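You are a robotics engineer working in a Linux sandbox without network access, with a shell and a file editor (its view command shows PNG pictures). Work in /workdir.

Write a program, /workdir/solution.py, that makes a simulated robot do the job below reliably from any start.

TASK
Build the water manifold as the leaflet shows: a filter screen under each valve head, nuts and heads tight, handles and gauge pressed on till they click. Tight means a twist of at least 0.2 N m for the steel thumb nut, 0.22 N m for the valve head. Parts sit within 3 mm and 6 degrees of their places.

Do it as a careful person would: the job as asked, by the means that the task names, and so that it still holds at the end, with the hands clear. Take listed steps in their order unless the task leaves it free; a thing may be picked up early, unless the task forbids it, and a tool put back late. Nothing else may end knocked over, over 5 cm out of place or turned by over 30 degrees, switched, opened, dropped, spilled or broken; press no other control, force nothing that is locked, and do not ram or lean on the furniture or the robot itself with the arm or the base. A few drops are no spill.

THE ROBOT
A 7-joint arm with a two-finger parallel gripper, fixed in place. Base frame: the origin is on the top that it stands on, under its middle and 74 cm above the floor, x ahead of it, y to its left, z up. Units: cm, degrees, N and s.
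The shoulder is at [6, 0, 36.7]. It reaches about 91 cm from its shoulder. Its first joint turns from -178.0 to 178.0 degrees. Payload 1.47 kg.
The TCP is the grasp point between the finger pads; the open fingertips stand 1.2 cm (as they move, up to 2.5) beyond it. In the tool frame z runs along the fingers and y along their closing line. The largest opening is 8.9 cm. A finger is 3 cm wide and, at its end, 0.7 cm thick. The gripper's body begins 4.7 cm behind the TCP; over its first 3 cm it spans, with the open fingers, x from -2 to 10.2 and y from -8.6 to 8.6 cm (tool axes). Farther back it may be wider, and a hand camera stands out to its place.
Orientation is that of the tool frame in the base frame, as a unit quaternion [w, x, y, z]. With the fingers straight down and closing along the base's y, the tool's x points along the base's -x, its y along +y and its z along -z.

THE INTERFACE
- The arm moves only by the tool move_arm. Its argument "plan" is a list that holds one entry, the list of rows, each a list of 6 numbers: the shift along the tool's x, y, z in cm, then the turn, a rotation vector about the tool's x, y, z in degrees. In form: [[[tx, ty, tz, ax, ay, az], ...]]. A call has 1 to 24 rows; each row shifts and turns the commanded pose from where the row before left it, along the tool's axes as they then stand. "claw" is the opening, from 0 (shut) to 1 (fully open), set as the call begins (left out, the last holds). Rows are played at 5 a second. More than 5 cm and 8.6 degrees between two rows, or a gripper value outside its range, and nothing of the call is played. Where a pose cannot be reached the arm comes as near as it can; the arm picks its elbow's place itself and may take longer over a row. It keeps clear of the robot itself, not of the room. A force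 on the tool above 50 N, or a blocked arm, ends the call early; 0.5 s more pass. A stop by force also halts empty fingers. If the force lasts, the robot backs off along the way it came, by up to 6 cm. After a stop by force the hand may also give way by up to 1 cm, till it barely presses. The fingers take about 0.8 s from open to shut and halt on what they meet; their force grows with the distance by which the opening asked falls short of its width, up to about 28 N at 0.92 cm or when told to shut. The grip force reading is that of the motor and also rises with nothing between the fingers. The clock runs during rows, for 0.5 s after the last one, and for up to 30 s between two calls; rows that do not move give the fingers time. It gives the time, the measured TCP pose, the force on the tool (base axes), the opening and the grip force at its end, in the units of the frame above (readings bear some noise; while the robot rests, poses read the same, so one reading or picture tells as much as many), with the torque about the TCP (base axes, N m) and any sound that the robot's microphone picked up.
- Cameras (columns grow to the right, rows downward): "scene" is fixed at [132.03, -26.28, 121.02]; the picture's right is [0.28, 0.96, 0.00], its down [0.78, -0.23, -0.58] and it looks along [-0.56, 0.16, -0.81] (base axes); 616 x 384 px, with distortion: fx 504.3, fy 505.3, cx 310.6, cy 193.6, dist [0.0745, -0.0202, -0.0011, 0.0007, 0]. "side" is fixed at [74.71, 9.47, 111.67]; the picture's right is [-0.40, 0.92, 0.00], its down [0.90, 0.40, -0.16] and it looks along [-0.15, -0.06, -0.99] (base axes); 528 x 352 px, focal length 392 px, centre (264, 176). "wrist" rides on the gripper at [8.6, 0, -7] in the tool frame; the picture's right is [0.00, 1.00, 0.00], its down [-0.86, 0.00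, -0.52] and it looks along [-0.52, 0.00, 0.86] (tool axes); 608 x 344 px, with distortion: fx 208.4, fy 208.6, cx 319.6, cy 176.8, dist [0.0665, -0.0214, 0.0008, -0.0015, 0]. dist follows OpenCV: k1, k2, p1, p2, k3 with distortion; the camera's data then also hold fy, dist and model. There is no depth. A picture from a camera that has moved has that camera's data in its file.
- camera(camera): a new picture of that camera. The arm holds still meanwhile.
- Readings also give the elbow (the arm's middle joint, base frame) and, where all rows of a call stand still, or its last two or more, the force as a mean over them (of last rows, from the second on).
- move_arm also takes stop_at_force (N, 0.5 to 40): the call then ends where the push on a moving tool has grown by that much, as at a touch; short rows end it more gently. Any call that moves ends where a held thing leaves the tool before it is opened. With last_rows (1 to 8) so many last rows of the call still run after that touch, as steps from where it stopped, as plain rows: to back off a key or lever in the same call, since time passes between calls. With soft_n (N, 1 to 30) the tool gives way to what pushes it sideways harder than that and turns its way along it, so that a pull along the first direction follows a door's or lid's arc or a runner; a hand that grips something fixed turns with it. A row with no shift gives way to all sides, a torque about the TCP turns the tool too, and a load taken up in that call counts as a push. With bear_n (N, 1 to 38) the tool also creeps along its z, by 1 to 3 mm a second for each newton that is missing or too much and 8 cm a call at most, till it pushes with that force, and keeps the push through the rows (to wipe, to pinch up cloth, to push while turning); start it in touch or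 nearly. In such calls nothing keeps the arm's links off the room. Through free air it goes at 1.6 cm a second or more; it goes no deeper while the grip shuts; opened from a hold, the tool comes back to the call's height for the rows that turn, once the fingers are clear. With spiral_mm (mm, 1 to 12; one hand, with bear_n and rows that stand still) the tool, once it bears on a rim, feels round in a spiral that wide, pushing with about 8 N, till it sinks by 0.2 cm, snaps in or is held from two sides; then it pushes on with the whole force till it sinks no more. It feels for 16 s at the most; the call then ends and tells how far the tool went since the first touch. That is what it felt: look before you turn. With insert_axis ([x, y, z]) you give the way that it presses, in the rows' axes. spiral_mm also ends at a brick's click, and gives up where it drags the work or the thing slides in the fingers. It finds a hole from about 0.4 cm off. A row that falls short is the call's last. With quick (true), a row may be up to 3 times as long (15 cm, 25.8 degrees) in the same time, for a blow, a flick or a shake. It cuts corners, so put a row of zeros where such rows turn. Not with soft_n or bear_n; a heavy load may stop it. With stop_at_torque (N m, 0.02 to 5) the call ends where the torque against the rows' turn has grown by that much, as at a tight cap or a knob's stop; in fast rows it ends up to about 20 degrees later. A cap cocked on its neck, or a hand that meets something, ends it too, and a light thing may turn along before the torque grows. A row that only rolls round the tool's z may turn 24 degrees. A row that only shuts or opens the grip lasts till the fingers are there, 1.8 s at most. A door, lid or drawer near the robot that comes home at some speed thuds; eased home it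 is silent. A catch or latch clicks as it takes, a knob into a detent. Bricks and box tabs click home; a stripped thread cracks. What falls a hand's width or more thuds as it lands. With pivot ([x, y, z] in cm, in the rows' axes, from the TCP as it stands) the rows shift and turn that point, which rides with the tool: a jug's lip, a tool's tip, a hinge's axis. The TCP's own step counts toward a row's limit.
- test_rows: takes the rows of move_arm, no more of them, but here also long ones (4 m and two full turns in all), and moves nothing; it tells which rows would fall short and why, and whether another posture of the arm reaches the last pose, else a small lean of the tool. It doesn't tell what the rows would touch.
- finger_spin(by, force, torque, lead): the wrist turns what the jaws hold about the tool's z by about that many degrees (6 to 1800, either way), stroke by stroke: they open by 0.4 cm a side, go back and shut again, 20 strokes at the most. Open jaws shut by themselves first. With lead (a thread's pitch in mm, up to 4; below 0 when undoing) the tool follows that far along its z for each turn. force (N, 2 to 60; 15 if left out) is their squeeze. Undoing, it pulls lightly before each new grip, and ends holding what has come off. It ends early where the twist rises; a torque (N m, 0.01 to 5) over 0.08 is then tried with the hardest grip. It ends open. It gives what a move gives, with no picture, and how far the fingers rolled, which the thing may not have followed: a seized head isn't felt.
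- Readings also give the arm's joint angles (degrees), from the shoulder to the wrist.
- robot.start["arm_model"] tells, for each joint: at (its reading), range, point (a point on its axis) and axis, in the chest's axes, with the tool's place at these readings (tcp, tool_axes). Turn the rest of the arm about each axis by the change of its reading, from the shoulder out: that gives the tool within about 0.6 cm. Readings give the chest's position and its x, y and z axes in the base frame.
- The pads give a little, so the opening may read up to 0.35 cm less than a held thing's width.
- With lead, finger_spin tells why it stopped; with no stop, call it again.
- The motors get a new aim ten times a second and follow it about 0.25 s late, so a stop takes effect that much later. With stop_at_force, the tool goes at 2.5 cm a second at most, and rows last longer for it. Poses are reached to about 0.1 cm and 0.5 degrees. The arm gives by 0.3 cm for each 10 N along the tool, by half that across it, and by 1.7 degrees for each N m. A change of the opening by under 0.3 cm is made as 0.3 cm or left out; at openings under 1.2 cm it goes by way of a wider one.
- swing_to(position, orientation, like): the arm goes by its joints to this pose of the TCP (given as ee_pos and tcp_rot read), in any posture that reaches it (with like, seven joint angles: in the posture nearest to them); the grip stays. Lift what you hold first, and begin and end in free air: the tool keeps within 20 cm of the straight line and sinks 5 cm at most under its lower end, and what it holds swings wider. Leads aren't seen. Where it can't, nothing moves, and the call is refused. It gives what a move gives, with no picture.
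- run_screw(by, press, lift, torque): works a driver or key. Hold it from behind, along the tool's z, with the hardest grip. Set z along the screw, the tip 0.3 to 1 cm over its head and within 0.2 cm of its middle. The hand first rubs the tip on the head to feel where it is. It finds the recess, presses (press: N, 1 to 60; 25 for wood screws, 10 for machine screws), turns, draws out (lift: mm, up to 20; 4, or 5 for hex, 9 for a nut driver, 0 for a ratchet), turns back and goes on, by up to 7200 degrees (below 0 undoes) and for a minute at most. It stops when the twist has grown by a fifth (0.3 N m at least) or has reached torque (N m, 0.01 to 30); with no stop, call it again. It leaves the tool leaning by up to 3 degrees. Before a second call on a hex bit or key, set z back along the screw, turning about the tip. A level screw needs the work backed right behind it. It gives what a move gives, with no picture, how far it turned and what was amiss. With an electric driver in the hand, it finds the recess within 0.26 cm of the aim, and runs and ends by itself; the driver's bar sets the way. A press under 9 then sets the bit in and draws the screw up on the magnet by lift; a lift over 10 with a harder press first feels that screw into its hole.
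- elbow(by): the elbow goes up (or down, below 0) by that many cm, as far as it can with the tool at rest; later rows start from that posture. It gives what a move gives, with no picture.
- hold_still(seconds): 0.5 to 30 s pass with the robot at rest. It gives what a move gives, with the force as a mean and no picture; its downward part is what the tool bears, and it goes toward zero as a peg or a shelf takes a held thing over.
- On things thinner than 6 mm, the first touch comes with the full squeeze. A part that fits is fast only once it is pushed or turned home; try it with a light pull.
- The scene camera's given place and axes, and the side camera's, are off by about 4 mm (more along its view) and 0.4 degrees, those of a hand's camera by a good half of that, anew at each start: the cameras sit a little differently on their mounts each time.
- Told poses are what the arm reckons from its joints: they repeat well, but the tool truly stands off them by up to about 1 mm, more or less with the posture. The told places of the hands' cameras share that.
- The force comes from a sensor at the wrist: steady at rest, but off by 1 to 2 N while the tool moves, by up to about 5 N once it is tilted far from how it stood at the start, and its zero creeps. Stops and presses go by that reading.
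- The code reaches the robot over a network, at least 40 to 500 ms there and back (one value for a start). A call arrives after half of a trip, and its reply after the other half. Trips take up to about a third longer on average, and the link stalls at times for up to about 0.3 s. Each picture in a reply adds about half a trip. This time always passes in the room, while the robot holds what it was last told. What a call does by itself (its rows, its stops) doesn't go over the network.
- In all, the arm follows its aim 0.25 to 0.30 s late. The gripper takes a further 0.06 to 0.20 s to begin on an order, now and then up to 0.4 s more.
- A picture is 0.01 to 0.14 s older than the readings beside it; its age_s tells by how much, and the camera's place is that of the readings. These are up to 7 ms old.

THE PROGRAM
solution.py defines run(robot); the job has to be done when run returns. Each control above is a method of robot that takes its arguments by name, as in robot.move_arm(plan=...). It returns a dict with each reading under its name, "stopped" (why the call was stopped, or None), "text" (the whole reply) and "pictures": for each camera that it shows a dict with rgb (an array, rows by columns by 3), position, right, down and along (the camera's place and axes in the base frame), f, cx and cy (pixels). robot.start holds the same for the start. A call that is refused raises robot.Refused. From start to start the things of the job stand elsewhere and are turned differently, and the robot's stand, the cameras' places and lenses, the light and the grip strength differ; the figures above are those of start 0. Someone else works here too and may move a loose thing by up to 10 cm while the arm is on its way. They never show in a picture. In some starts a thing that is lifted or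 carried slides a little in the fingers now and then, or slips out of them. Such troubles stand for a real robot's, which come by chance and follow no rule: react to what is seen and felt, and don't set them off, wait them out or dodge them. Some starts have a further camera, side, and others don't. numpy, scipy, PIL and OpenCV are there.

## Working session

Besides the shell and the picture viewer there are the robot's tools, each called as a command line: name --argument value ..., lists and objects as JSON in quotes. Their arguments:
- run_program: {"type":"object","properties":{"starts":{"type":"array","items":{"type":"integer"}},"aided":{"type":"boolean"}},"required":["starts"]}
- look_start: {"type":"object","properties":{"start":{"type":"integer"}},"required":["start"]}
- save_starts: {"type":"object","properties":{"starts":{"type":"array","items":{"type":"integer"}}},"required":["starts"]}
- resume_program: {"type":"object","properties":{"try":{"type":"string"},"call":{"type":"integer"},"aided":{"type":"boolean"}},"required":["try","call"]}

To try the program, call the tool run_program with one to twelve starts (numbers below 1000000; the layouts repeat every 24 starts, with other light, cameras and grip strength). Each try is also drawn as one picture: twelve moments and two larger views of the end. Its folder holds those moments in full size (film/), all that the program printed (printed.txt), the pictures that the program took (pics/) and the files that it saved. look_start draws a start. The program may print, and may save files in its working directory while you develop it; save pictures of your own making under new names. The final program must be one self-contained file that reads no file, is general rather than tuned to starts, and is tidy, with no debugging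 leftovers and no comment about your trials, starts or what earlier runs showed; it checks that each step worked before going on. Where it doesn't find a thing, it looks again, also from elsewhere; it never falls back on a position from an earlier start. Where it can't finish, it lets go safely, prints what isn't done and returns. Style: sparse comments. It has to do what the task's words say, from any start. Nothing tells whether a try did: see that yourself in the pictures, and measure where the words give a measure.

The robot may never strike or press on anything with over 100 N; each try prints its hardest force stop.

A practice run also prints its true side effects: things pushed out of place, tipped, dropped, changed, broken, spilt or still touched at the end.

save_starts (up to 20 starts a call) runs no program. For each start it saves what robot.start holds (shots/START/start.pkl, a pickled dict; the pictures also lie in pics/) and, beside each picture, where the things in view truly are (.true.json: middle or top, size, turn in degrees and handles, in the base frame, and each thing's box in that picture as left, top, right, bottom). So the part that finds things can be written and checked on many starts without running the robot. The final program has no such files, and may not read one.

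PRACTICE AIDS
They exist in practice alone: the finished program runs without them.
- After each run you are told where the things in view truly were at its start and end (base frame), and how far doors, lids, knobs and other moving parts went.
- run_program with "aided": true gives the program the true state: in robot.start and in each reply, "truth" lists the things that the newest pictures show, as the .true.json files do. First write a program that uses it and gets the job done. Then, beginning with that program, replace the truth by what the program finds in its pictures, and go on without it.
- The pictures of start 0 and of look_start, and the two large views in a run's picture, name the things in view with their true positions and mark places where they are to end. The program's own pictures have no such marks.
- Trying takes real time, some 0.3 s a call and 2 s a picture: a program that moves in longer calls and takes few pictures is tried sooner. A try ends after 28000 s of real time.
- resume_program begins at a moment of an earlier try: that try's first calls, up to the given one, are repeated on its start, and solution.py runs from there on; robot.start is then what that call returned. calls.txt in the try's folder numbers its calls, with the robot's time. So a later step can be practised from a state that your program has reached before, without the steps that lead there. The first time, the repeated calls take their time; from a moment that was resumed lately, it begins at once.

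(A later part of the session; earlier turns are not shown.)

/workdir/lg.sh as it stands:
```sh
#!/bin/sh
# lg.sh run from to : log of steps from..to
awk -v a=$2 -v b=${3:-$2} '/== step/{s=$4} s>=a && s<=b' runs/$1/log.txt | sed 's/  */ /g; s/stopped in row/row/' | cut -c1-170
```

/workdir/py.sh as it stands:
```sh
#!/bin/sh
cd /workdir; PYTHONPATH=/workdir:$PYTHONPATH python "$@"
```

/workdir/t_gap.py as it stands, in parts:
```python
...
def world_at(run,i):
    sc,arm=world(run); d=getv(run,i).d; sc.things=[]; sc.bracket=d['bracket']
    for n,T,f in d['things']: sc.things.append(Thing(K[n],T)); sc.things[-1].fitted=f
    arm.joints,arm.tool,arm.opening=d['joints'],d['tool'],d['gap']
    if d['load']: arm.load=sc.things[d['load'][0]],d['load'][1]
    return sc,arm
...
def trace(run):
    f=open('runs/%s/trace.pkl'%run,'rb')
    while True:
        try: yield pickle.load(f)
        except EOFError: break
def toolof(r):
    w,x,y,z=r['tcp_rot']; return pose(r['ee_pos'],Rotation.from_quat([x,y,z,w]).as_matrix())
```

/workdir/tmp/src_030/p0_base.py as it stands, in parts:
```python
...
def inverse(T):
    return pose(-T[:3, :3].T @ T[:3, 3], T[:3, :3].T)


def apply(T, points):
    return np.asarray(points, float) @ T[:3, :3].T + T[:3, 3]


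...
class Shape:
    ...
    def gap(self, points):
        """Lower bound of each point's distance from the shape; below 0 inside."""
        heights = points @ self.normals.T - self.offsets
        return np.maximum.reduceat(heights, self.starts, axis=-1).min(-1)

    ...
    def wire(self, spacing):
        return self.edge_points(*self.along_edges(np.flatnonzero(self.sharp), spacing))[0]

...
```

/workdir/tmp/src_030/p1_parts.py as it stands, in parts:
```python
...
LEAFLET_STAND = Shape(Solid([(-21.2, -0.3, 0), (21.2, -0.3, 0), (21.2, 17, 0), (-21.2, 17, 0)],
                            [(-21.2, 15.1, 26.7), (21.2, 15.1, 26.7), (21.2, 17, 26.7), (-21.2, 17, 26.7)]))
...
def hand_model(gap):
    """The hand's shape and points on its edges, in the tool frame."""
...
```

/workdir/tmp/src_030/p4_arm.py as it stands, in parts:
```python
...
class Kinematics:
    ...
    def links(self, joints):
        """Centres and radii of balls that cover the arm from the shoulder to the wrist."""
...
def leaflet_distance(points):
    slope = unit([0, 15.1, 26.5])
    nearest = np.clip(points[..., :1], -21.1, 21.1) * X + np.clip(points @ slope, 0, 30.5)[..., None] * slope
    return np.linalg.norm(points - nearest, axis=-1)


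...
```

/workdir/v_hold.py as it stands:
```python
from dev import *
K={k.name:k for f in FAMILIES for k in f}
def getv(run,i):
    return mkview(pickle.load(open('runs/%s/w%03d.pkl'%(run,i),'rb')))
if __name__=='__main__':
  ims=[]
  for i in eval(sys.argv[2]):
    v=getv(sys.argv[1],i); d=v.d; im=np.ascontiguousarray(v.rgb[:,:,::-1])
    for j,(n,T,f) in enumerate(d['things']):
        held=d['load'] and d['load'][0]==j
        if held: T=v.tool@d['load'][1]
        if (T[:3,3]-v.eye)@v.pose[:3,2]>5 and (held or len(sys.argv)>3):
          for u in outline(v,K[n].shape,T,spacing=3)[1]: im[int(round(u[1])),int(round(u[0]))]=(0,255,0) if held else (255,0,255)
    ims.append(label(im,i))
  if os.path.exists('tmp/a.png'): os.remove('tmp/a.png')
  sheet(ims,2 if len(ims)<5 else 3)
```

run_program --starts '[120,121,122,123,124,125,126,127,128,129,130,131]'

```text
start 120: the program ran to its end; ended at 1698 s after 549 calls; force stops 0; side effects: none; picture: runs/032_start120/film.png
truly, at the start (base frame, cm): manifold bracket middle [51.0, -10.1, 4.5], turned 135.0 degrees; hot water bar middle [64.4, -37.9, 3.4], turned 135.0 degrees; cold water bar middle [70.1, -32.3, 3.4], turned 135.0 degrees; clamp bar middle [78.7, -30.5, 1.9], turned -135.0 degrees; clamp bar middle [81.7, -24.3, 1.9], turned 62.0 degrees; filter screen middle [68.4, -5.1, 2.5], turned 107.0 degrees; filter screen middle [33.1, -10.2, 2.5], turned 77.0 degrees; filter screen middle [40.5, 23.6, 2.5], turned -116.0 degrees; filter screen middle [28.2, 23.0, 2.5], turned -136.0 degrees; steel thumb nut middle [73.0, -9.8, 2.1], turned -165.0 degrees; steel thumb nut middle [66.4, -0.9, 2.1], turned -151.0 degrees; valve head middle [43.9, 15.5, 2.8], turned -11.0 degrees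; valve head middle [40.6, 8.7, 2.8], turned 6.0 degrees; valve head middle [37.0, 19.1, 2.8], turned 30.0 degrees; valve head middle [23.5, 27.6, 1.4], turned -138.0 degrees; red valve handle middle [33.9, -1.4, 2.1], turned -55.0 degrees
truly, at the end (base frame, cm): manifold bracket middle [50.9, -10.1, 4.5], turned 135.0 degrees; hot water bar middle [47.8, -13.2, 4.6], turned 134.0 degrees; cold water bar middle [54.1, -7.0, 4.6], turned 134.0 degrees; clamp bar middle [57.8, -17.9, 6.1], turned 134.0 degrees; clamp bar middle [43.3, -3.2, 6.1], turned -45.0 degrees; filter screen middle [43.6, -9.7, 6.7], turned 56.0 degrees; filter screen middle [51.3, -17.5, 6.7], turned 45.0 degrees; filter screen middle [49.9, -3.4, 6.7], turned -64.0 degrees; filter screen middle [57.6, -11.4, 6.7], turned 164.0 degrees; steel thumb nut middle [43.3, -3.1, 7.7], turned 119.0 degrees; steel thumb nut middle [57.8, -17.8, 7.7], turned 107.0 degrees; valve head middle [51.3, -17.5, 8.2], turned -119.0 degrees; valve head middle [43.6, -9.7, 8.2], turned -28.0 degrees; valve head middle [49.9, -3.5, 8.2], turned -29.0 degrees; valve head middle [57.6, -11.3, 8.2], turned -150.0 degrees; red valve handle middle [43.6, -9.7, 10.5], turned -94.0 degrees
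Fitted: hot bar
Fitted: cold bar
Fitted: clamp bar
Fitted: clamp bar
Fitted: thumb nut
Fitted: thumb nut
Fitted: filter screen
Fitted: filter screen
Fitted: filter screen
Fitted: filter screen
Fitted: valve head
Trying again: the valve head slipped out of the fingers
Fitted: valve head
Fitted: valve head
Fitted: valve head
Fitted: red handle
Fitted: red handle
Fitted: blue handle
Fitted: blue handle
Fitted: gauge
The manifold is built.

start 121: the program ran to its end; ended at 1713 s after 576 calls; force stops 0; side effects: none; picture: runs/032_start121/film.png
truly, at the start (base frame, cm): manifold bracket middle [47.8, 4.1, 4.5], turned 138.0 degrees; hot water bar middle [62.9, -22.9, 3.4], turned 138.0 degrees; cold water bar middle [68.2, -16.9, 3.4], turned 138.0 degrees; clamp bar middle [80.1, -17.3, 1.9], turned -109.0 degrees; clamp bar middle [88.4, -14.2, 1.9], turned -153.0 degrees; filter screen middle [48.2, 27.2, 2.5], turned -123.0 degrees; filter screen middle [33.8, 26.9, 2.5], turned -61.0 degrees; filter screen middle [35.5, 0.1, 2.5], turned -39.0 degrees; filter screen middle [26.9, 33.0, 2.5], turned 47.0 degrees; steel thumb nut middle [63.8, 5.5, 2.1], turned 31.0 degrees; steel thumb nut middle [45.0, -12.8, 2.1], turned 159.0 degrees; valve head middle [39.4, 31.4, 2.8], turned 35.0 degrees; valve head middle [17.4, 9.5, 1.7], turned -42.0 degrees; valve head middle [33.7, 35.8, 2.8], turned -51.0 degrees; valve head middle [23.2, 46.0, 1.4], turned -170.0 degrees; red valve handle middle [26.5, 12.1, 2.1], turned 110.0 degrees
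truly, at the end (base frame, cm): manifold bracket middle [47.7, 4.0, 4.5], turned 138.0 degrees; hot water bar middle [44.9, 0.7, 4.6], turned 138.0 degrees; cold water bar middle [50.8, 7.3, 4.6], turned 138.0 degrees; clamp bar middle [55.0, -3.3, 6.1], turned -42.0 degrees; clamp bar middle [39.9, 10.5, 6.1], turned 138.0 degrees; filter screen middle [46.4, 10.6, 6.7], turned 168.0 degrees; filter screen middle [48.7, -3.4, 6.7], turned 138.0 degrees; filter screen middle [40.5, 4.0, 6.7], turned -20.0 degrees; filter screen middle [54.5, 3.3, 6.7], turned 81.0 degrees; steel thumb nut middle [39.7, 10.5, 7.7], turned 20.0 degrees; steel thumb nut middle [55.1, -3.2, 7.7], turned 122.0 degrees; valve head middle [40.4, 4.0, 8.2], turned -90.0 degrees; valve head middle [48.6, -3.3, 8.2], turned -150.0 degrees; valve head middle [46.3, 10.6, 8.2], turned -127.0 degrees; valve head middle [54.5, 3.2, 8.2], turned -144.0 degrees; red valve handle middle [40.4, 4.0, 10.5], turned 77.0 degrees
Fitted: hot bar
Fitted: cold bar
Trying again: the clamp bar slipped out of the fingers
Fitted: clamp bar
Fitted: clamp bar
Fitted: thumb nut
Fitted: thumb nut
Fitted: filter screen
Fitted: filter screen
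Fitted: filter screen
Fitted: filter screen
Fitted: valve head
Fitted: valve head
Fitted: valve head
Fitted: valve head
Fitted: red handle
Fitted: red handle
Fitted: blue handle
Fitted: blue handle
Fitted: gauge
The manifold is built.

start 122: the program ran to its end; ended at 1025 s after 373 calls; force stops 0; side effects: none; picture: runs/032_start122/film.png
truly, at the start (base frame, cm): manifold bracket middle [30.1, 29.2, 4.5], turned 93.0 degrees; hot water bar middle [22.1, -7.8, 3.2], turned -75.0 degrees; cold water bar middle [29.8, -0.1, 3.4], turned 93.0 degrees; clamp bar middle [37.5, -4.5, 1.9], turned -177.0 degrees; clamp bar middle [47.0, -12.9, 1.7], turned 22.0 degrees; filter screen middle [45.4, 73.1, 1.3], turned 43.0 degrees; filter screen middle [40.5, 58.5, 2.5], turned 56.0 degrees; steel thumb nut middle [46.0, 33.3, 2.1], turned -68.0 degrees; steel thumb nut middle [48.5, 9.1, 2.1], turned 9.0 degrees; valve head middle [49.2, 43.3, 1.4], turned 60.0 degrees; valve head middle [47.3, 56.5, 2.0], turned -84.0 degrees; valve head middle [45.2, 50.8, 2.8], turned 50.0 degrees; valve head middle [31.5, 66.0, 2.8], turned -133.0 degrees; red valve handle middle [28.7, 47.3, 2.1], turned 19.0 degrees; blue valve handle middle [35.1, 73.5, 0.9], turned 80.0 degrees; pressure gauge middle [48.1, 17.3, 3.2], turned -82.0 degrees
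truly, at the end (base frame, cm): manifold bracket middle [30.1, 29.2, 4.5], turned 93.0 degrees; hot water bar middle [25.7, 28.9, 4.6], turned 93.0 degrees; cold water bar middle [34.6, 29.4, 4.6], turned 93.0 degrees; clamp bar middle [29.1, 39.3, 6.1], turned -87.0 degrees; clamp bar middle [30.2, 18.8, 6.1], turned 93.0 degrees; filter screen middle [25.5, 23.3, 6.7], turned 151.0 degrees; filter screen middle [24.9, 34.4, 6.7], turned 61.0 degrees; steel thumb nut middle [30.2, 18.8, 7.7], turned -144.0 degrees; steel thumb nut middle [29.0, 39.4, 7.7], turned 35.0 degrees; valve head middle [49.2, 43.3, 1.4], turned 60.0 degrees; valve head middle [47.4, 56.5, 2.0], turned -82.0 degrees; valve head middle [45.2, 50.8, 2.8], turned 50.0 degrees; valve head middle [31.5, 66.0, 2.8], turned -133.0 degrees; red valve handle middle [28.7, 47.3, 2.1], turned 19.0 degrees; blue valve handle middle [24.0, 53.2, 2.1], turned 14.0 degrees; blue valve handle middle [35.1, 73.5, 0.9], turned 80.0 degrees
Trying again: the hot bar slipped out of the fingers
Trying again: the hot bar slipped out of the fingers
Fitted: hot bar
Fitted: cold bar
Fitted: clamp bar
Fitted: clamp bar
Fitted: thumb nut
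Fitted: thumb nut
Trying again: the filter screen can't be gripped where it lies
Fitted: filter screen
Fitted: filter screen
Trying again: the filter screen can't be gripped where it lies
Trying again: the filter screen can't be looked at
Trying again: the filter screen can't be looked at
Trying again: the filter screen can't be looked at
Trying again: the filter screen can't be looked at
Trying again: the filter screen can't be looked at
Trying again: the filter screen can't be looked at
Trying again: the filter screen can't be looked at
Trying again: the filter screen can't be looked at
Trying again: the filter screen can't be looked at
Trying again: the filter screen can't be looked at
Trying again: the filter screen can't be looked at
Trying again: the filter screen can't be looked at
Trying again: the filter screen can't be looked at
Stopping: the filter screen can't be fitted
Not done: filter screen, filter screen, valve head, valve head, valve head, valve head, red handle, red handle, blue handle, blue handle, gauge

start 123: the program ran to its end; ended at 1887 s after 616 calls; force stops 0; side effects: none; picture: runs/032_start123/film.png
truly, at the start (base frame, cm): manifold bracket middle [54.8, -0.9, 4.5], turned 132.0 degrees; hot water bar middle [67.1, -29.2, 3.4], turned 132.0 degrees; cold water bar middle [73.0, -23.8, 3.4], turned 132.0 degrees; clamp bar middle [81.7, -22.4, 1.9], turned -138.0 degrees; clamp bar middle [85.4, -19.0, 1.9], turned -138.0 degrees; filter screen middle [67.5, 5.6, 2.5], turned -178.0 degrees; filter screen middle [38.7, -4.2, 2.5], turned 23.0 degrees; filter screen middle [53.5, 26.5, 2.5], turned -119.0 degrees; filter screen middle [27.3, 34.1, 0.7], turned -138.0 degrees; steel thumb nut middle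 [70.8, 1.7, 2.1], turned -95.0 degrees; steel thumb nut middle [87.9, -11.6, 2.1], turned 46.0 degrees; valve head middle [42.4, 28.9, 2.8], turned 7.0 degrees; valve head middle [35.8, 22.1, 2.8], turned 164.0 degrees; valve head middle [42.8, 40.8, 1.8], turned 123.0 degrees; valve head middle [26.1, 25.5, 2.8], turned -84.0 degrees; red valve handle middle [38.5, 9.4, 2.1], turned 94.0 degrees
truly, at the end (base frame, cm): manifold bracket middle [54.8, -0.9, 4.5], turned 132.0 degrees; hot water bar middle [51.6, -3.8, 4.6], turned 132.0 degrees; cold water bar middle [58.1, 2.0, 4.6], turned 132.0 degrees; clamp bar middle [47.5, 6.3, 6.1], turned 132.0 degrees; clamp bar middle [61.4, -8.8, 6.1], turned 132.0 degrees; filter screen middle [47.6, -0.2, 6.7], turned 143.0 degrees; filter screen middle [54.9, -8.3, 6.7], turned 13.0 degrees; filter screen middle [54.0, 5.8, 6.7], turned -100.0 degrees; filter screen middle [61.4, -2.4, 6.7], turned -66.0 degrees; steel thumb nut middle [47.5, 6.4, 7.7], turned 174.0 degrees; steel thumb nut middle [61.3, -8.9, 7.7], turned -5.0 degrees; valve head middle [54.9, -8.3, 8.2], turned -149.0 degrees; valve head middle [47.5, -0.1, 8.2], turned 87.0 degrees; valve head middle [61.4, -2.4, 8.2], turned 152.0 degrees; valve head middle [54.0, 5.8, 8.2], turned -72.0 degrees; red valve handle middle [47.5, -0.1, 10.5], turned 73.0 degrees
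Fitted: hot bar
Fitted: cold bar
Fitted: clamp bar
Trying again: the clamp bar isn't where it was
Fitted: clamp bar
Fitted: thumb nut
Fitted: thumb nut
Fitted: filter screen
Fitted: filter screen
Fitted: filter screen
Fitted: filter screen
Fitted: valve head
Fitted: valve head
Fitted: valve head
Fitted: valve head
Fitted: red handle
Trying again: the arm didn't get to its place
Fitted: red handle
Fitted: blue handle
Fitted: blue handle
Fitted: gauge
The manifold is built.

start 124: the program ran to its end; ended at 1778 s after 611 calls; force stops 0; side effects: none; picture: runs/032_start124/film.png
truly, at the start (base frame, cm): manifold bracket middle [45.2, 3.2, 4.5], turned 138.0 degrees; hot water bar middle [60.3, -23.7, 3.4], turned 138.0 degrees; cold water bar middle [67.6, -20.3, 3.4], turned 135.0 degrees; clamp bar middle [74.2, -15.4, 1.9], turned -132.0 degrees; clamp bar middle [81.6, -13.7, 1.9], turned -164.0 degrees; filter screen middle [27.7, 26.2, 2.5], turned 135.0 degrees; filter screen middle [31.7, 13.8, 2.5], turned -121.0 degrees; filter screen middle [36.8, 20.4, 2.5], turned -151.0 degrees; filter screen middle [16.9, 24.4, 2.5], turned -55.0 degrees; steel thumb nut middle [65.3, 11.4, 1.2], turned -52.0 degrees; steel thumb nut middle [65.4, -0.8, 2.1], turned -43.0 degrees; valve head middle [29.3, 41.0, 2.8], turned 113.0 degrees; valve head middle [27.2, 2.1, 2.8], turned -73.0 degrees; valve head middle [37.7, -6.7, 2.8], turned 122.0 degrees; valve head middle [17.4, 33.2, 2.8], turned 21.0 degrees; red valve handle middle [23.3, 6.4, 2.1], turned 154.0 degrees
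truly, at the end (base frame, cm): manifold bracket middle [45.3, 3.2, 4.5], turned 138.0 degrees; hot water bar middle [42.4, -0.1, 4.6], turned 138.0 degrees; cold water bar middle [48.3, 6.5, 4.6], turned 138.0 degrees; clamp bar middle [52.6, -4.0, 6.1], turned -42.0 degrees; clamp bar middle [37.3, 9.7, 6.1], turned 138.0 degrees; filter screen middle [43.9, 9.8, 6.7], turned 113.0 degrees; filter screen middle [38.0, 3.2, 6.7], turned -120.0 degrees; filter screen middle [46.2, -4.2, 6.7], turned 65.0 degrees; filter screen middle [52.0, 2.4, 6.7], turned -55.0 degrees; steel thumb nut middle [52.6, -4.1, 7.7], turned 32.0 degrees; steel thumb nut middle [37.3, 9.7, 7.7], turned 13.0 degrees; valve head middle [46.2, -4.1, 8.2], turned -147.0 degrees; valve head middle [52.0, 2.4, 8.2], turned -144.0 degrees; valve head middle [38.0, 3.2, 8.2], turned 36.0 degrees; valve head middle [43.9, 9.7, 8.2], turned -139.0 degrees; red valve handle middle [38.0, 3.2, 10.5], turned 123.0 degrees
Fitted: hot bar
Fitted: cold bar
Trying again: the clamp bar doesn't sit well in the jaws
Fitted: clamp bar
Fitted: clamp bar
Fitted: thumb nut
Fitted: thumb nut
Fitted: filter screen
Fitted: filter screen
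Fitted: filter screen
Fitted: filter screen
Fitted: valve head
Trying again: the valve head slipped out of the fingers
Fitted: valve head
Fitted: valve head
Fitted: valve head
Fitted: red handle
Fitted: red handle
Fitted: blue handle
Fitted: blue handle
Fitted: gauge
The manifold is built.

start 125: the program ran to its end; ended at 1751 s after 625 calls; force stops 0; side effects: none; picture: runs/032_start125/film.png
truly, at the start (base frame, cm): manifold bracket middle [47.1, -21.4, 4.5], turned 86.0 degrees; hot water bar middle [35.2, -49.9, 3.4], turned 86.0 degrees; cold water bar middle [43.2, -50.4, 3.4], turned 86.0 degrees; clamp bar middle [50.3, -55.7, 1.9], turned 176.0 degrees; clamp bar middle [58.9, -63.5, 1.9], turned -27.0 degrees; filter screen middle [61.0, -24.8, 2.5], turned -48.0 degrees; filter screen middle [50.7, 10.0, 2.5], turned 82.0 degrees; filter screen middle [53.7, -4.9, 2.5], turned 86.0 degrees; filter screen middle [54.7, 12.0, 2.5], turned -159.0 degrees; steel thumb nut middle [62.5, -50.7, 2.1], turned 114.0 degrees; steel thumb nut middle [65.6, -36.8, 1.2], turned 88.0 degrees; valve head middle [58.4, -5.1, 2.8], turned -21.0 degrees; valve head middle [65.1, -8.1, 2.8], turned -76.0 degrees; valve head middle [69.8, 6.9, 1.6], turned 147.0 degrees; valve head middle [53.8, 18.0, 2.8], turned 52.0 degrees; red valve handle middle [37.4, -2.5, 2.1], turned -108.0 degrees
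truly, at the end (base frame, cm): manifold bracket middle [47.0, -21.4, 4.5], turned 86.0 degrees; hot water bar middle [42.7, -21.1, 4.6], turned 86.0 degrees; cold water bar middle [51.5, -21.7, 4.6], turned 86.0 degrees; clamp bar middle [47.2, -11.1, 6.1], turned 86.0 degrees; clamp bar middle [45.8, -31.6, 6.1], turned 86.0 degrees; filter screen middle [51.3, -16.2, 6.7], turned 49.0 degrees; filter screen middle [50.5, -27.2, 6.7], turned -165.0 degrees; steel thumb nut middle [45.8, -31.7, 7.7], turned 93.0 degrees; steel thumb nut middle [47.2, -11.1, 7.7], turned -35.0 degrees; valve head middle [42.5, -15.6, 8.2], turned -104.0 degrees; valve head middle [41.7, -26.6, 8.2], turned 178.0 degrees; valve head middle [51.3, -16.2, 8.2], turned 147.0 degrees; valve head middle [50.5, -27.2, 8.2], turned -121.0 degrees; red valve handle middle [42.5, -15.6, 10.5], turned -108.0 degrees; red valve handle middle [41.7, -26.6, 10.5], turned -123.0 degrees; blue valve handle middle [51.3, -16.2, 10.5], turned -109.0 degrees
Fitted: hot bar
Fitted: cold bar
Fitted: clamp bar
Fitted: clamp bar
Fitted: thumb nut
Fitted: thumb nut
Fitted: filter screen
Fitted: filter screen
Fitted: filter screen
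Fitted: filter screen
Fitted: valve head
Fitted: valve head
Fitted: valve head
Fitted: valve head
Fitted: red handle
Fitted: red handle
Fitted: blue handle
Fitted: blue handle
Fitted: gauge
The manifold is built.

start 126: the program ran to its end; ended at 2751 s after 1017 calls; force stops 0; side effects: none; picture: runs/032_start126/film.png
truly, at the start (base frame, cm): manifold bracket middle [47.4, 6.6, 4.5], turned 140.0 degrees; hot water bar middle [63.4, -19.8, 3.4], turned 140.0 degrees; cold water bar middle [68.6, -13.7, 3.4], turned 140.0 degrees; clamp bar middle [77.0, -11.0, 1.9], turned -130.0 degrees; clamp bar middle [86.9, -7.7, 1.9], turned -106.0 degrees; filter screen middle [36.6, 35.7, 2.5], turned -86.0 degrees; filter screen middle [35.5, 1.3, 2.5], turned -125.0 degrees; filter screen middle [39.7, 33.0, 2.5], turned -89.0 degrees; filter screen middle [17.6, 44.2, 1.3], turned -59.0 degrees; steel thumb nut middle [62.7, 12.5, 2.1], turned -97.0 degrees; steel thumb nut middle [76.9, 3.6, 2.1], turned 61.0 degrees; valve head middle [42.4, -5.5, 2.8], turned -22.0 degrees; valve head middle [32.0, 36.9, 2.8], turned 110.0 degrees; valve head middle [27.4, 9.8, 2.8], turned -157.0 degrees; valve head middle [15.6, 30.6, 2.8], turned -176.0 degrees; red valve handle middle [16.5, 16.5, 2.1], turned -133.0 degrees
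truly, at the end (base frame, cm): manifold bracket middle [47.3, 6.5, 4.5], turned 140.0 degrees; hot water bar middle [44.5, 3.2, 4.6], turned 140.0 degrees; cold water bar middle [50.3, 9.9, 4.6], turned 140.0 degrees; clamp bar middle [39.1, 12.8, 6.1], turned 138.0 degrees; clamp bar middle [54.9, -0.5, 6.1], turned 139.0 degrees; filter screen middle [45.8, 13.1, 6.7], turned -169.0 degrees; filter screen middle [54.2, 6.0, 6.7], turned 157.0 degrees; steel thumb nut middle [39.1, 12.8, 7.7], turned 178.0 degrees; steel thumb nut middle [54.9, -0.4, 7.7], turned -6.0 degrees; valve head middle [39.9, 6.3, 8.2], turned -68.0 degrees; valve head middle [45.7, 13.0, 8.2], turned -70.0 degrees; valve head middle [48.4, -0.8, 8.2], turned -81.0 degrees; valve head middle [54.2, 6.0, 8.2], turned 153.0 degrees; red valve handle middle [48.4, -0.8, 10.5], turned -130.0 degrees; red valve handle middle [39.9, 6.3, 10.5], turned 47.0 degrees; blue valve handle middle [45.7, 13.0, 10.5], turned -69.0 degrees
Fitted: hot bar
Trying again: the bracket isn't where it was
Trying again: the bracket isn't where it was
Trying again: the bracket isn't where it was
Trying again: the bracket isn't where it was
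Trying again: the bracket isn't where it was
Trying again: the bracket isn't where it was
Trying again: the bracket isn't where it was
Trying again: the bracket isn't where it was
Trying again: the bracket isn't where it was
Trying again: the bracket isn't where it was
Trying again: the bracket isn't where it was
Trying again: the bracket isn't where it was
Fitted: cold bar
Fitted: clamp bar
Fitted: clamp bar
Fitted: thumb nut
Fitted: thumb nut
Fitted: filter screen
Fitted: filter screen
Fitted: filter screen
Trying again: the filter screen isn't where it was
Fitted: filter screen
Fitted: valve head
Fitted: valve head
Fitted: valve head
Fitted: valve head
Fitted: red handle
Fitted: red handle
Fitted: blue handle
Fitted: blue handle
Fitted: gauge
The manifold is built.

start 127: the program ran to its end; ended at 1751 s after 556 calls; force stops 0; side effects: none; picture: runs/032_start127/film.png
truly, at the start (base frame, cm): manifold bracket middle [52.7, -11.3, 4.5], turned 131.0 degrees; hot water bar middle [64.2, -39.9, 3.4], turned 131.0 degrees; cold water bar middle [70.3, -34.7, 3.4], turned 131.0 degrees; clamp bar middle [79.1, -33.5, 1.9], turned -139.0 degrees; clamp bar middle [83.2, -27.2, 1.9], turned -140.0 degrees; filter screen middle [38.4, -1.6, 2.5], turned 40.0 degrees; filter screen middle [69.4, 0.8, 0.7], turned 127.0 degrees; filter screen middle [55.0, 6.4, 2.5], turned -64.0 degrees; filter screen middle [33.0, 24.9, 2.5], turned -50.0 degrees; steel thumb nut middle [74.8, -10.3, 2.1], turned -14.0 degrees; steel thumb nut middle [64.6, -4.5, 2.1], turned 66.0 degrees; valve head middle [45.1, 22.7, 2.8], turned -136.0 degrees; valve head middle [38.6, -13.1, 2.8], turned -51.0 degrees; valve head middle [46.3, 9.2, 2.8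], turned 108.0 degrees; valve head middle [36.2, 22.0, 2.8], turned -167.0 degrees; red valve handle middle [33.8, -3.1, 2.1], turned 131.0 degrees
truly, at the end (base frame, cm): manifold bracket middle [52.7, -11.3, 4.5], turned 131.0 degrees; hot water bar middle [49.5, -14.2, 4.6], turned 131.0 degrees; cold water bar middle [56.2, -8.4, 4.6], turned 131.0 degrees; clamp bar middle [59.1, -19.4, 6.1], turned 131.0 degrees; clamp bar middle [45.7, -3.8, 6.1], turned 131.0 degrees; filter screen middle [52.6, -18.7, 6.7], turned 22.0 degrees; filter screen middle [45.5, -10.4, 6.7], turned 7.0 degrees; filter screen middle [59.3, -12.9, 6.7], turned -80.0 degrees; steel thumb nut middle [59.1, -19.4, 7.7], turned 18.0 degrees; steel thumb nut middle [45.6, -3.8, 7.7], turned 31.0 degrees; valve head middle [52.7, -18.7, 8.2], turned -108.0 degrees; valve head middle [59.3, -13.0, 8.2], turned -152.0 degrees; valve head middle [45.5, -10.4, 8.2], turned 88.0 degrees; valve head middle [52.2, -4.6, 8.2], turned -92.0 degrees; red valve handle middle [45.5, -10.4, 10.5], turned 115.0 degrees; red valve handle middle [52.7, -18.7, 10.5], turned -80.0 degrees
Fitted: hot bar
Fitted: cold bar
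Fitted: clamp bar
Fitted: clamp bar
Fitted: thumb nut
Fitted: thumb nut
Fitted: filter screen
Fitted: filter screen
Fitted: filter screen
Fitted: filter screen
Trying again: the fingers don't get round the valve head
Fitted: valve head
Fitted: valve head
Fitted: valve head
Fitted: valve head
Fitted: red handle
Fitted: red handle
Fitted: blue handle
Fitted: blue handle
Fitted: gauge
The manifold is built.

start 128: the program ran to its end; ended at 1979 s after 719 calls; force stops 0; side effects: none; picture: runs/032_start128/film.png
truly, at the start (base frame, cm): manifold bracket middle [50.0, 2.7, 4.5], turned 133.0 degrees; hot water bar middle [62.9, -25.4, 3.4], turned 133.0 degrees; cold water bar middle [70.9, -20.4, 3.4], turned -55.0 degrees; clamp bar middle [77.4, -18.2, 1.9], turned -137.0 degrees; clamp bar middle [81.0, -17.6, 1.9], turned 44.0 degrees; filter screen middle [36.3, -0.3, 2.5], turned 121.0 degrees; filter screen middle [41.4, 33.2, 2.5], turned -82.0 degrees; filter screen middle [45.1, 28.5, 2.5], turned -73.0 degrees; filter screen middle [28.7, 33.3, 2.5], turned -157.0 degrees; steel thumb nut middle [72.2, 0.1, 2.1], turned 176.0 degrees; steel thumb nut middle [71.0, 11.8, 0.9], turned 108.0 degrees; valve head middle [33.7, 30.0, 2.8], turned 95.0 degrees; valve head middle [27.5, 25.2, 2.8], turned 46.0 degrees; valve head middle [39.8, 21.8, 2.8], turned -55.0 degrees; valve head middle [26.1, 39.9, 1.4], turned -26.0 degrees; red valve handle middle [31.1, 14.8, 2.1], turned -1.0 degrees
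truly, at the end (base frame, cm): manifold bracket middle [50.0, 2.6, 4.5], turned 134.0 degrees; hot water bar middle [46.9, -0.4, 4.6], turned 134.0 degrees; cold water bar middle [53.3, 5.6, 4.6], turned 134.0 degrees; clamp bar middle [42.7, 9.7, 6.1], turned 134.0 degrees; clamp bar middle [56.8, -5.3, 6.1], turned -47.0 degrees; filter screen middle [42.7, 3.2, 6.7], turned 79.0 degrees; filter screen middle [49.2, 9.3, 6.7], turned -87.0 degrees; filter screen middle [50.3, -4.7, 6.7], turned 180.0 degrees; filter screen middle [56.7, 1.3, 6.7], turned 69.0 degrees; steel thumb nut middle [42.6, 9.7, 7.7], turned -130.0 degrees; steel thumb nut middle [56.8, -5.2, 7.7], turned -72.0 degrees; valve head middle [49.2, 9.2, 8.2], turned -16.0 degrees; valve head middle [50.3, -4.7, 8.2], turned 97.0 degrees; valve head middle [42.7, 3.3, 8.2], turned -23.0 degrees; valve head middle [56.7, 1.3, 8.2], turned 90.0 degrees; red valve handle middle [42.7, 3.3, 10.5], turned 14.0 degrees
Fitted: hot bar
Trying again: the cold bar isn't where it was
Fitted: cold bar
Fitted: clamp bar
Fitted: clamp bar
Fitted: thumb nut
Fitted: thumb nut
Fitted: filter screen
Fitted: filter screen
Fitted: filter screen
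Fitted: filter screen
Fitted: valve head
Fitted: valve head
Fitted: valve head
Fitted: valve head
Fitted: red handle
Fitted: red handle
Fitted: blue handle
Fitted: blue handle
Fitted: gauge
The manifold is built.

start 129: the program ran to its end; ended at 1845 s after 667 calls; force stops 0; side effects: none; picture: runs/032_start129/film.png
truly, at the start (base frame, cm): manifold bracket middle [33.1, -32.4, 4.5], turned 83.0 degrees; hot water bar middle [19.2, -70.5, 3.1], turned 90.0 degrees; cold water bar middle [27.7, -61.1, 3.4], turned 83.0 degrees; clamp bar middle [32.7, -56.6, 1.9], turned -9.0 degrees; clamp bar middle [36.9, -74.5, 1.9], turned -116.0 degrees; filter screen middle [48.0, -40.3, 2.5], turned 41.0 degrees; filter screen middle [48.5, -32.0, 2.5], turned -57.0 degrees; filter screen middle [52.1, -2.5, 2.5], turned -10.0 degrees; filter screen middle [37.8, 13.3, 1.3], turned 108.0 degrees; steel thumb nut middle [44.1, -40.3, 2.1], turned -9.0 degrees; steel thumb nut middle [45.3, -64.1, 2.1], turned -67.0 degrees; valve head middle [51.1, -15.6, 2.8], turned -8.0 degrees; valve head middle [51.5, -9.0, 2.8], turned 177.0 degrees; valve head middle [42.2, -2.0, 2.8], turned 59.0 degrees; valve head middle [35.4, 3.5, 2.8], turned 33.0 degrees; red valve handle middle [32.7, -7.6, 2.1], turned 63.0 degrees
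truly, at the end (base frame, cm): manifold bracket middle [33.1, -32.4, 4.5], turned 83.0 degrees; hot water bar middle [28.8, -31.9, 4.6], turned 83.0 degrees; cold water bar middle [37.5, -32.9, 4.6], turned 83.0 degrees; clamp bar middle [33.8, -22.1, 6.1], turned 84.0 degrees; clamp bar middle [31.4, -42.6, 6.1], turned 83.0 degrees; filter screen middle [36.3, -38.3, 6.7], turned 40.0 degrees; steel thumb nut middle [33.8, -22.1, 7.7], turned -43.0 degrees; steel thumb nut middle [31.4, -42.6, 7.7], turned -21.0 degrees; valve head middle [28.9, -26.4, 8.2], turned -139.0 degrees; valve head middle [27.6, -37.3, 8.2], turned -135.0 degrees; valve head middle [36.3, -38.3, 8.2], turned -70.0 degrees; valve head middle [37.6, -27.4, 8.2], turned -66.0 degrees; red valve handle middle [27.6, -37.3, 10.5], turned 25.0 degrees; red valve handle middle [28.9, -26.4, 10.5], turned 129.0 degrees; blue valve handle middle [37.6, -27.4, 10.5], turned 69.0 degrees; blue valve handle middle [36.3, -38.3, 10.5], turned 10.0 degrees
Fitted: hot bar
Fitted: cold bar
Fitted: clamp bar
Trying again: the clamp bar slipped out of the fingers
Fitted: clamp bar
Fitted: thumb nut
Fitted: thumb nut
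Fitted: filter screen
Fitted: filter screen
Fitted: filter screen
Fitted: filter screen
Fitted: valve head
Trying again: the valve head slipped out of the fingers
Fitted: valve head
Fitted: valve head
Fitted: valve head
Fitted: red handle
Fitted: red handle
Fitted: blue handle
Fitted: blue handle
Fitted: gauge
The manifold is built.

start 130: the program ran to its end; ended at 1816 s after 579 calls; force stops 0; side effects: none; picture: runs/032_start130/film.png
truly, at the start (base frame, cm): manifold bracket middle [50.3, 14.7, 4.5], turned 142.0 degrees; hot water bar middle [67.1, -11.2, 3.4], turned 142.0 degrees; cold water bar middle [72.1, -4.9, 3.4], turned 142.0 degrees; clamp bar middle [82.9, -4.2, 1.9], turned -128.0 degrees; clamp bar middle [87.0, 4.7, 1.9], turned 101.0 degrees; filter screen middle [40.3, 7.3, 2.5], turned -148.0 degrees; filter screen middle [39.5, 45.2, 2.5], turned -113.0 degrees; filter screen middle [40.3, 40.5, 2.5], turned 36.0 degrees; filter screen middle [18.8, 28.6, 2.5], turned 41.0 degrees; steel thumb nut middle [73.1, 6.3, 2.1], turned -79.0 degrees; steel thumb nut middle [65.1, 22.8, 2.1], turned -94.0 degrees; valve head middle [37.1, 33.8, 2.8], turned -32.0 degrees; valve head middle [43.3, 35.7, 2.8], turned 133.0 degrees; valve head middle [28.4, 52.9, 2.8], turned 20.0 degrees; valve head middle [14.7, 44.2, 1.6], turned -52.0 degrees; red valve handle middle [30.2, 19.0, 2.1], turned 142.0 degrees
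truly, at the end (base frame, cm): manifold bracket middle [50.3, 14.7, 4.5], turned 142.0 degrees; hot water bar middle [47.7, 11.2, 4.6], turned 142.0 degrees; cold water bar middle [53.2, 18.1, 4.6], turned 142.0 degrees; clamp bar middle [58.1, 7.9, 6.1], turned 142.0 degrees; clamp bar middle [42.0, 20.7, 6.1], turned 142.0 degrees; filter screen middle [43.1, 14.2, 6.7], turned -138.0 degrees; filter screen middle [57.2, 14.3, 6.7], turned 147.0 degrees; filter screen middle [51.7, 7.5, 6.7], turned 56.0 degrees; filter screen middle [48.5, 21.1, 6.7], turned 1.0 degrees; steel thumb nut middle [41.9, 20.6, 7.7], turned -85.0 degrees; steel thumb nut middle [58.1, 7.9, 7.7], turned -135.0 degrees; valve head middle [51.6, 7.4, 8.2], turned -19.0 degrees; valve head middle [43.0, 14.2, 8.2], turned -126.0 degrees; valve head middle [57.1, 14.3, 8.2], turned -126.0 degrees; valve head middle [48.5, 21.1, 8.2], turned -66.0 degrees; red valve handle middle [43.0, 14.2, 10.5], turned 126.0 degrees
Fitted: hot bar
Fitted: cold bar
Fitted: clamp bar
Fitted: clamp bar
Fitted: thumb nut
Fitted: thumb nut
Fitted: filter screen
Fitted: filter screen
Fitted: filter screen
Fitted: filter screen
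Fitted: valve head
Fitted: valve head
Trying again: the valve head slipped out of the fingers
Fitted: valve head
Fitted: valve head
Fitted: red handle
Fitted: red handle
Fitted: blue handle
Fitted: blue handle
Fitted: gauge
The manifold is built.

start 131: the program ran to its end; ended at 1771 s after 575 calls; force stops 0; side effects: none; picture: runs/032_start131/film.png
truly, at the start (base frame, cm): manifold bracket middle [53.4, -12.0, 4.5], turned 133.0 degrees; hot water bar middle [66.3, -40.1, 3.4], turned 133.0 degrees; cold water bar middle [72.1, -34.6, 3.4], turned 133.0 degrees; clamp bar middle [79.3, -32.6, 1.9], turned 47.0 degrees; clamp bar middle [78.2, -23.0, 1.9], turned -138.0 degrees; filter screen middle [39.7, 14.9, 2.5], turned -119.0 degrees; filter screen middle [46.1, 7.4, 2.5], turned -167.0 degrees; filter screen middle [46.4, 25.2, 0.7], turned -46.0 degrees; filter screen middle [29.9, 24.6, 1.3], turned -17.0 degrees; steel thumb nut middle [50.6, -29.3, 2.1], turned -93.0 degrees; steel thumb nut middle [61.7, -1.2, 2.1], turned -65.0 degrees; valve head middle [35.9, 6.9, 2.8], turned -70.0 degrees; valve head middle [55.7, 10.5, 2.8], turned 120.0 degrees; valve head middle [32.5, 11.5, 3.7], turned 133.0 degrees; valve head middle [23.2, 10.0, 2.8], turned -52.0 degrees; red valve handle middle [34.2, -4.8, 2.1], turned 133.0 degrees
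truly, at the end (base frame, cm): manifold bracket middle [53.5, -12.1, 4.5], turned 134.0 degrees; hot water bar middle [50.4, -15.1, 4.6], turned 134.0 degrees; cold water bar middle [56.8, -9.0, 4.6], turned 134.0 degrees; clamp bar middle [60.2, -19.9, 6.1], turned -46.0 degrees; clamp bar middle [46.1, -4.9, 6.1], turned 133.0 degrees; filter screen middle [53.8, -19.5, 6.7], turned -155.0 degrees; filter screen middle [46.3, -11.5, 6.7], turned -156.0 degrees; filter screen middle [52.6, -5.4, 6.7], turned -27.0 degrees; filter screen middle [60.2, -13.3, 6.7], turned -104.0 degrees; steel thumb nut middle [46.0, -5.0, 7.7], turned -119.0 degrees; steel thumb nut middle [60.2, -19.9, 7.7], turned -165.0 degrees; valve head middle [46.2, -11.5, 8.2], turned -143.0 degrees; valve head middle [53.8, -19.5, 8.2], turned -126.0 degrees; valve head middle [52.6, -5.4, 8.2], turned 157.0 degrees; valve head middle [60.1, -13.4, 8.2], turned -90.0 degrees; red valve handle middle [46.2, -11.5, 10.5], turned 104.0 degrees
Fitted: hot bar
Fitted: cold bar
Fitted: clamp bar
Fitted: clamp bar
Fitted: thumb nut
Fitted: thumb nut
Fitted: filter screen
Fitted: filter screen
Fitted: filter screen
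Fitted: filter screen
Trying again: the valve head slipped out of the fingers
Fitted: valve head
Fitted: valve head
Fitted: valve head
Trying again: the valve head slipped out of the fingers
Fitted: valve head
Fitted: red handle
Fitted: red handle
Fitted: blue handle
Fitted: blue handle
Fitted: gauge
The manifold is built.
```

```bash
cd /workdir; ./lg.sh 032_start126 0 1 | head -60; grep calib runs/032_start126/log.txt; for r in 123 124 127; do grep -h -B5 -E "TROUBLE (the arm|the clamp bar doesn|the fingers)" runs/032_start$r/log.txt | sed 's/  */ /g' | cut -c1-250; echo; done
```

```text
 3 calibrated [0.59 0.55 0.56 0.53]
 12 == step 0 hot bar (0, 4.4) call 30 t 55.8 wall 447 cpu 93 mem 232 things 20
 14 inspect hot bar 2 6.48 0.48 hot bar 
 14 plan 0.54 final tilt 0.0 open 5.0 at [-29.23 9.98 2.8 ] 0.0
 15 recheck [ 0.06 -0.02 0. ] 0.46 
 15 lower -0.03 [0.01 0.04] t 108.8 B [-29.27 9.93 4.39] F [0.3, 0.5, 0.0] gap 5.01 
 15 shut t 110.7 B [-29.31 9.99 4.4 ] F [-0.7, -1.1, 0.1] gap 2.6 
 15 lifted t 112.5 B [-29.19 9.97 9.42] F [-0.6, 0.5, -5.6] gap 2.6 
 16 hold True slip [0.12 0.38] 1.74 sup 0.17 0.13 px 7.83 true 
 16 carried t 116.3 B [ 0.02 4.29 11.16] F [-0.2, 0.4, -5.7] gap 2.6 
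 17 hold False slip [-0.01 -0.15] -0.62 sup 0.34 0.06 px 2.34 true 
 17 align [ 0.03 -0.01 0.06] 0.6
 17 lower 0.3 [ 0.02 -0.03] t 122.9 B [-0.01 4.4 6.45] F [-0.1, 0.0, -4.1] gap 2.6 row 19: touch
 17 lower 0.28 [-0.08 -0.01] t 124.7 B [0.08 4.45 6.43] F [-0.9, 0.2, -3.9] gap 2.6 row 5: touch
 17 released t 126.6 B [0.01 4.36 6.41] F [-0.2, 0.5, 0.0] gap 4.03 
 18 align [ 0.04 -0. 0.03] 0.55
 18 confirm 0.31 [-0.02 0.02 4.1 ] 0.3 
 18 == step 1 cold bar (0, -4.4) call 47 t 128.5 wall 521 cpu 104 mem 255 things 20
 20 inspect cold bar 2 7.6 0.49 cold bar 
 20 plan 0.37 final tilt 0.0 open 5.0 at [-29.21 1.92 2.8 ] 0.0
 21 recheck [ 0.04 -0.04 0. ] 0.48 
 21 lower -0.01 [-0.05 -0.01] t 146.8 B [-29.24 1.97 4.41] F [-0.4, 0.6, -0.2] gap 5.01 
 21 shut t 148.6 B [-29.23 1.99 4.42] F [0.1, 0.0, -0.3] gap 2.6 
 21 lifted t 150.4 B [-29.27 2.05 9.4 ] F [-0.1, 0.8, -5.9] gap 2.6 
 22 hold False slip [ 0.02 -0.05] -0.53 sup 0.22 0.05 px 1.14 true 
 22 carried t 154.7 B [ 0.01 -4.41 10.8 ] F [-0.1, 0.8, -6.0] gap 2.6 
 23 hold False slip [ 0.02 -0.05] -0.84 sup 0.28 0.04 px 1.69 true 
 23 align [ 0.03 -0.04 0.06] 0.32
 23 TROUBLE the bracket isn't where it was t 154.7 B [ 0.01 -4.41 10.8 ] F [-0.1, 0.8, -6.0] gap 2.6 
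 23 carried t 160.2 B [-19.03 9.59 9.55] F [-0.3, 0.8, -6.0] gap 2.6 
 24 hold False slip [ 0.01 -0.07] -0.93 sup 0.25 0.04 px 2.0 true 
 24 lower 0.01 [-0.05 0.08] t 165.3 B [-18.87 9.48 4.43] F [0.1, 0.5, -5.6] gap 2.6 row 11: touch
 24 released t 167.1 B [-18.93 9.43 4.42] F [-0.3, 0.6, -0.3] gap 4.03 
 27 refound [-0.02 0.03 0. ] 0.48
 30 align [0.02 0.06 0.07] 0.45
 30 examine cold bar 3 0.09 [-0.02 0.22 5.87] 0.01 
 32 inspect cold bar 2 7.68 0.46 cold bar 
 32 plan 0.3 final tilt 0.0 open 5.0 at [-18.93 9.32 2.8 ] 0.0
 33 recheck [ 0.02 -0.02 0. ] 0.43 
 33 lower -0.04 [-0.03 -0.02] t 214.2 B [-18.94 9.36 4.38] F [-0.2, 0.5, -0.3] gap 5.01 
 33 shut t 216.2 B [-18.92 9.38 4.39] F [-1.2, -0.5, 0.6] gap 2.6 
 33 lifted t 218.1 B [-18.84 9.34 9.43] F [-0.2, 0.7, -5.5] gap 2.6 
 34 hold False slip [ 0.03 -0.02] -0.6 sup 0.22 0.05 px 1.2 true 
 34 carried t 221.9 B [-0.02 -4.35 10.72] F [-0.5, 0.6, -5.8] gap 2.6 
 35 hold False slip [0.01 0. ] -0.68 sup 0.28 0.04 px 1.39 true 
 35 align [0.02 0. 0.06] 0.33
 35 TROUBLE the bracket isn't where it was t 221.9 B [-0.02 -4.35 10.72] F [-0.5, 0.6, -5.8] gap 2.6 
 35 carried t 227.4 B [-18.94 9.57 9.49] F [-1.0, 0.3, -6.0] gap 2.6 
 36 hold False slip [0.01 0.11] 0.22 sup 0.15 0.01 px 1.88 true 
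 36 lower 0.03 [0.05 0.09] t 232.8 B [-18.93 9.33 4.42] F [-0.8, 0.6, -5.0] gap 2.6 row 12: touch
 36 released t 234.6 B [-18.94 9.33 4.42] F [-0.4, 0.8, -0.2] gap 4.03 
 39 refound [-0.03 0.03 0. ] 0.48
 42 align [0.03 0.06 0.08] 0.45
 42 examine cold bar 3 0.09 [-0.04 0.23 5.88] 0.0 
 44 inspect cold bar 2 7.47 0.46 cold bar 
 44 plan 0.3 final tilt 0.0 open 5.0 at [-19. 9.24 2.8 ] 0.0
 45 recheck [ 0.02 -0.02 0. ] 0.44 
 45 lower 0.02 [-0.01 0.01] t 280.8 B [-19.01 9.24 4.44] F [-0.5, 0.4, -0.4] gap 5.01 
 45 shut t 282.6 B [-19.03 9.29 4.45] F [-4.8, -0.5, 7.7] gap 2.6 
 45 lifted t 284.7 B [-19.05 9.29 9.35] F [-0.2, 0.9, -5.9] gap 2.6 
  3 calibrated [0.59 0.55 0.56 0.53]
145 recheck [0. 0.01 0. ] 0.49 
145 lower -0.06 [-0.03 0.03] t 1616.4 B [31.52 8.55 3.94] F [0.1, -1.0, 0.4] gap 6.08 
145 shut t 1618.3 B [31.5 8.58 3.94] F [0.3, -0.8, 0.2] gap 3.55 
145 lifted t 1620.9 B [31.52 8.57 8.95] F [-0.1, -0.8, 0.0] gap 3.55 
146 hold False slip [-0.02 0.02] 0.9 sup 0.51 0.03 px 0.19 true 
146 TROUBLE the arm didn't get to its place t 1620.9 B [31.52 8.57 8.95] F [-0.1, -0.8, 0.0] gap 3.55 

 26 inspect clamp bar 2 12.54 0.73 clamp bar 
 26 plan 1.54 final tilt 0.0 open 3.9 at [-33.98 -6.06 1.92] 0.0
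 27 recheck [-0. 0.01 0. ] 0.85 
 27 lower 0.14 [ 0.06 -0.04] t 168.4 B [-34.04 -6.07 4.17] F [0.7, 0.2, 1.5] gap 3.95 
 27 shut t 170.0 B [-34.02 -6.08 4.01] F [-0.3, 0.1, -0.2] gap 0.0 
 27 TROUBLE the clamp bar doesn't sit well in the jaws t 171.7 B [-34.02 -6.08 4.01] F [-0.2, 0.3, -0.4] gap 3.89 

 74 == step 10 valve head (5.5, 4.4) call 229 t 773.7 wall 1173 cpu 101 mem 321 things 20
 76 inspect valve head 2 0.93 0.54 valve head 
 76 plan 14.79 12.0 tilt 37.5 open 6.0 at [ 7.85 11.42 2.75] 90.0
 77 recheck [0.05 0. 0. ] 0.52 
 77 lower 3.87 [0.01 0.04] t 793.4 B [ 7.86 11.63 8.23] F [0.5, 0.2, -0.1] gap 5.96 stopped in row 3: the arm was blocked
 77 TROUBLE the fingers don't get round the valve head t 793.4 B [ 7.86 11.63 8.23] F [0.5, 0.2, -0.1] gap 5.96 stopped in row 3: the arm was blocked
```

```bash
cd /workdir && python v_hold.py 032_start126 "[16,17,18,23]" 1; cat > tmp/e.py <<'E'
from t_gap import *
np.set_printoptions(precision=2)
run='032_start127'; sc,arm=world_at(run,77)
for n,name,k,r in trace(run):
    if 'ee_pos' in r and 788<r['t']<797:
        q=np.array(r['joint angles']); c,rad=arm.kin.links(q); T=toolof(r)
        print(n,name,r['t'],r['ee_pos'],q,r['stopped'],r['force'],r['ft_torque'])
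        print('   links',(leaflet_distance(apply(inverse(sc.leaflet),c))-rad)[0])
        P=apply(T,hand_model(6.0)[0].wire(.5)); print('   hand',LEAFLET_STAND.gap(apply(inverse(sc.leaflet),P)).min(),sc.gap(P))
        if 'blocked' in str(r['stopped']): print(r['text']); print(np.array(k['plan'][0]))
print(inverse(sc.bracket)@sc.leaflet)
E
./py.sh tmp/e.py
```

```text
234 move_arm 791.4 [38.34, -13.23, 9.35] [-10.2  48.8 -45.6 141.  -85.5 -69.6   4.8] None [0.7, 0.2, -0.1] [-0.05, 0.06, 0.02]
   links [16.18 23.74 23.53 24.16 26.7  28.82 28.72 19.53 20.73 13.85  6.73  1.72 -4.08 -3.52 -3.47]
   hand 4.518384789263676 2.4930044358065704
236 move_arm 793.4 [38.4, -13.2, 8.23] [-11.7  50.9 -43.7 140.4 -83.7 -70.1   3. ] stopped in row 3: the arm was blocked; the commanded pose is now the measured one [0.5, 0.2, -0.1] [-0.04, 0.04, 0.01]
   links [16.18 23.69 23.22 23.66 25.99 27.93 27.71 18.31 19.67 12.85  5.7   0.76 -4.98 -4.31 -4.1 ]
   hand 3.889141396996006 2.424955161390061
t: 793.4
ee_pos: [38.4, -13.2, 8.23]
tcp_rot: [-0.108, 0.894, 0.311, 0.305]
force: [0.5, 0.2, -0.1]
ft_torque: [-0.04, 0.04, 0.01]
finger_gap: 5.96
grasp_force: 0.0
joint angles: [-11.7, 50.9, -43.7, 140.4, -83.7, -70.1, 3.0]
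elbow: [29.89, -8.6, 52.19]
joints allow a turn about the tool's z of: [170.0, -180.0]
the forearm leant on something, up to 17 N
chest position: [0.01, -0.0, 36.7]
chest axes: [[1.0, 0.0, 0.0], [0.0, 1.0, 0.0], [0.0, 0.0, 1.0]]
stops so far: 1
stopped in row 3: the arm was blocked; the commanded pose is now the measured one
[[ 0.03  0.04  0.02  0.02  0.27 -0.27]
 [-0.69  0.    0.9   0.    0.   -0.  ]
 [-0.69  0.    0.9   0.    0.    0.  ]
 [-0.69  0.    0.9   0.    0.    0.  ]
 [-0.69  0.    0.9   0.    0.    0.  ]
 [-0.07  0.    0.09  0.    0.    0.  ]
 [-0.07  0.    0.09  0.    0.    0.  ]
 [-0.07  0.    0.09  0.    0.    0.  ]
 [-0.07  0.    0.09  0.    0.    0.  ]
 [ 0.    0.    0.    0.    0.    0.  ]]
237 move_arm 795.5 [38.4, -13.23, 15.98] [ -4.   37.3 -54.8 142.  -96.5 -68.3  15. ] None [0.6, 0.5, 0.0] [-0.09, 0.06, -0.02]
   links [16.18 23.9  24.81 26.23 29.68 32.49 32.69 25.05 25.71 18.77 12.33  7.89  1.45  0.8  -0.31]
   hand 7.754258818475028 6.550843934224071
[[ 0.98 -0.18  0.    3.97]
 [ 0.18  0.98  0.   19.89]
 [-0.   -0.    1.    0.05]
 [ 0.    0.    0.    1.  ]]
```

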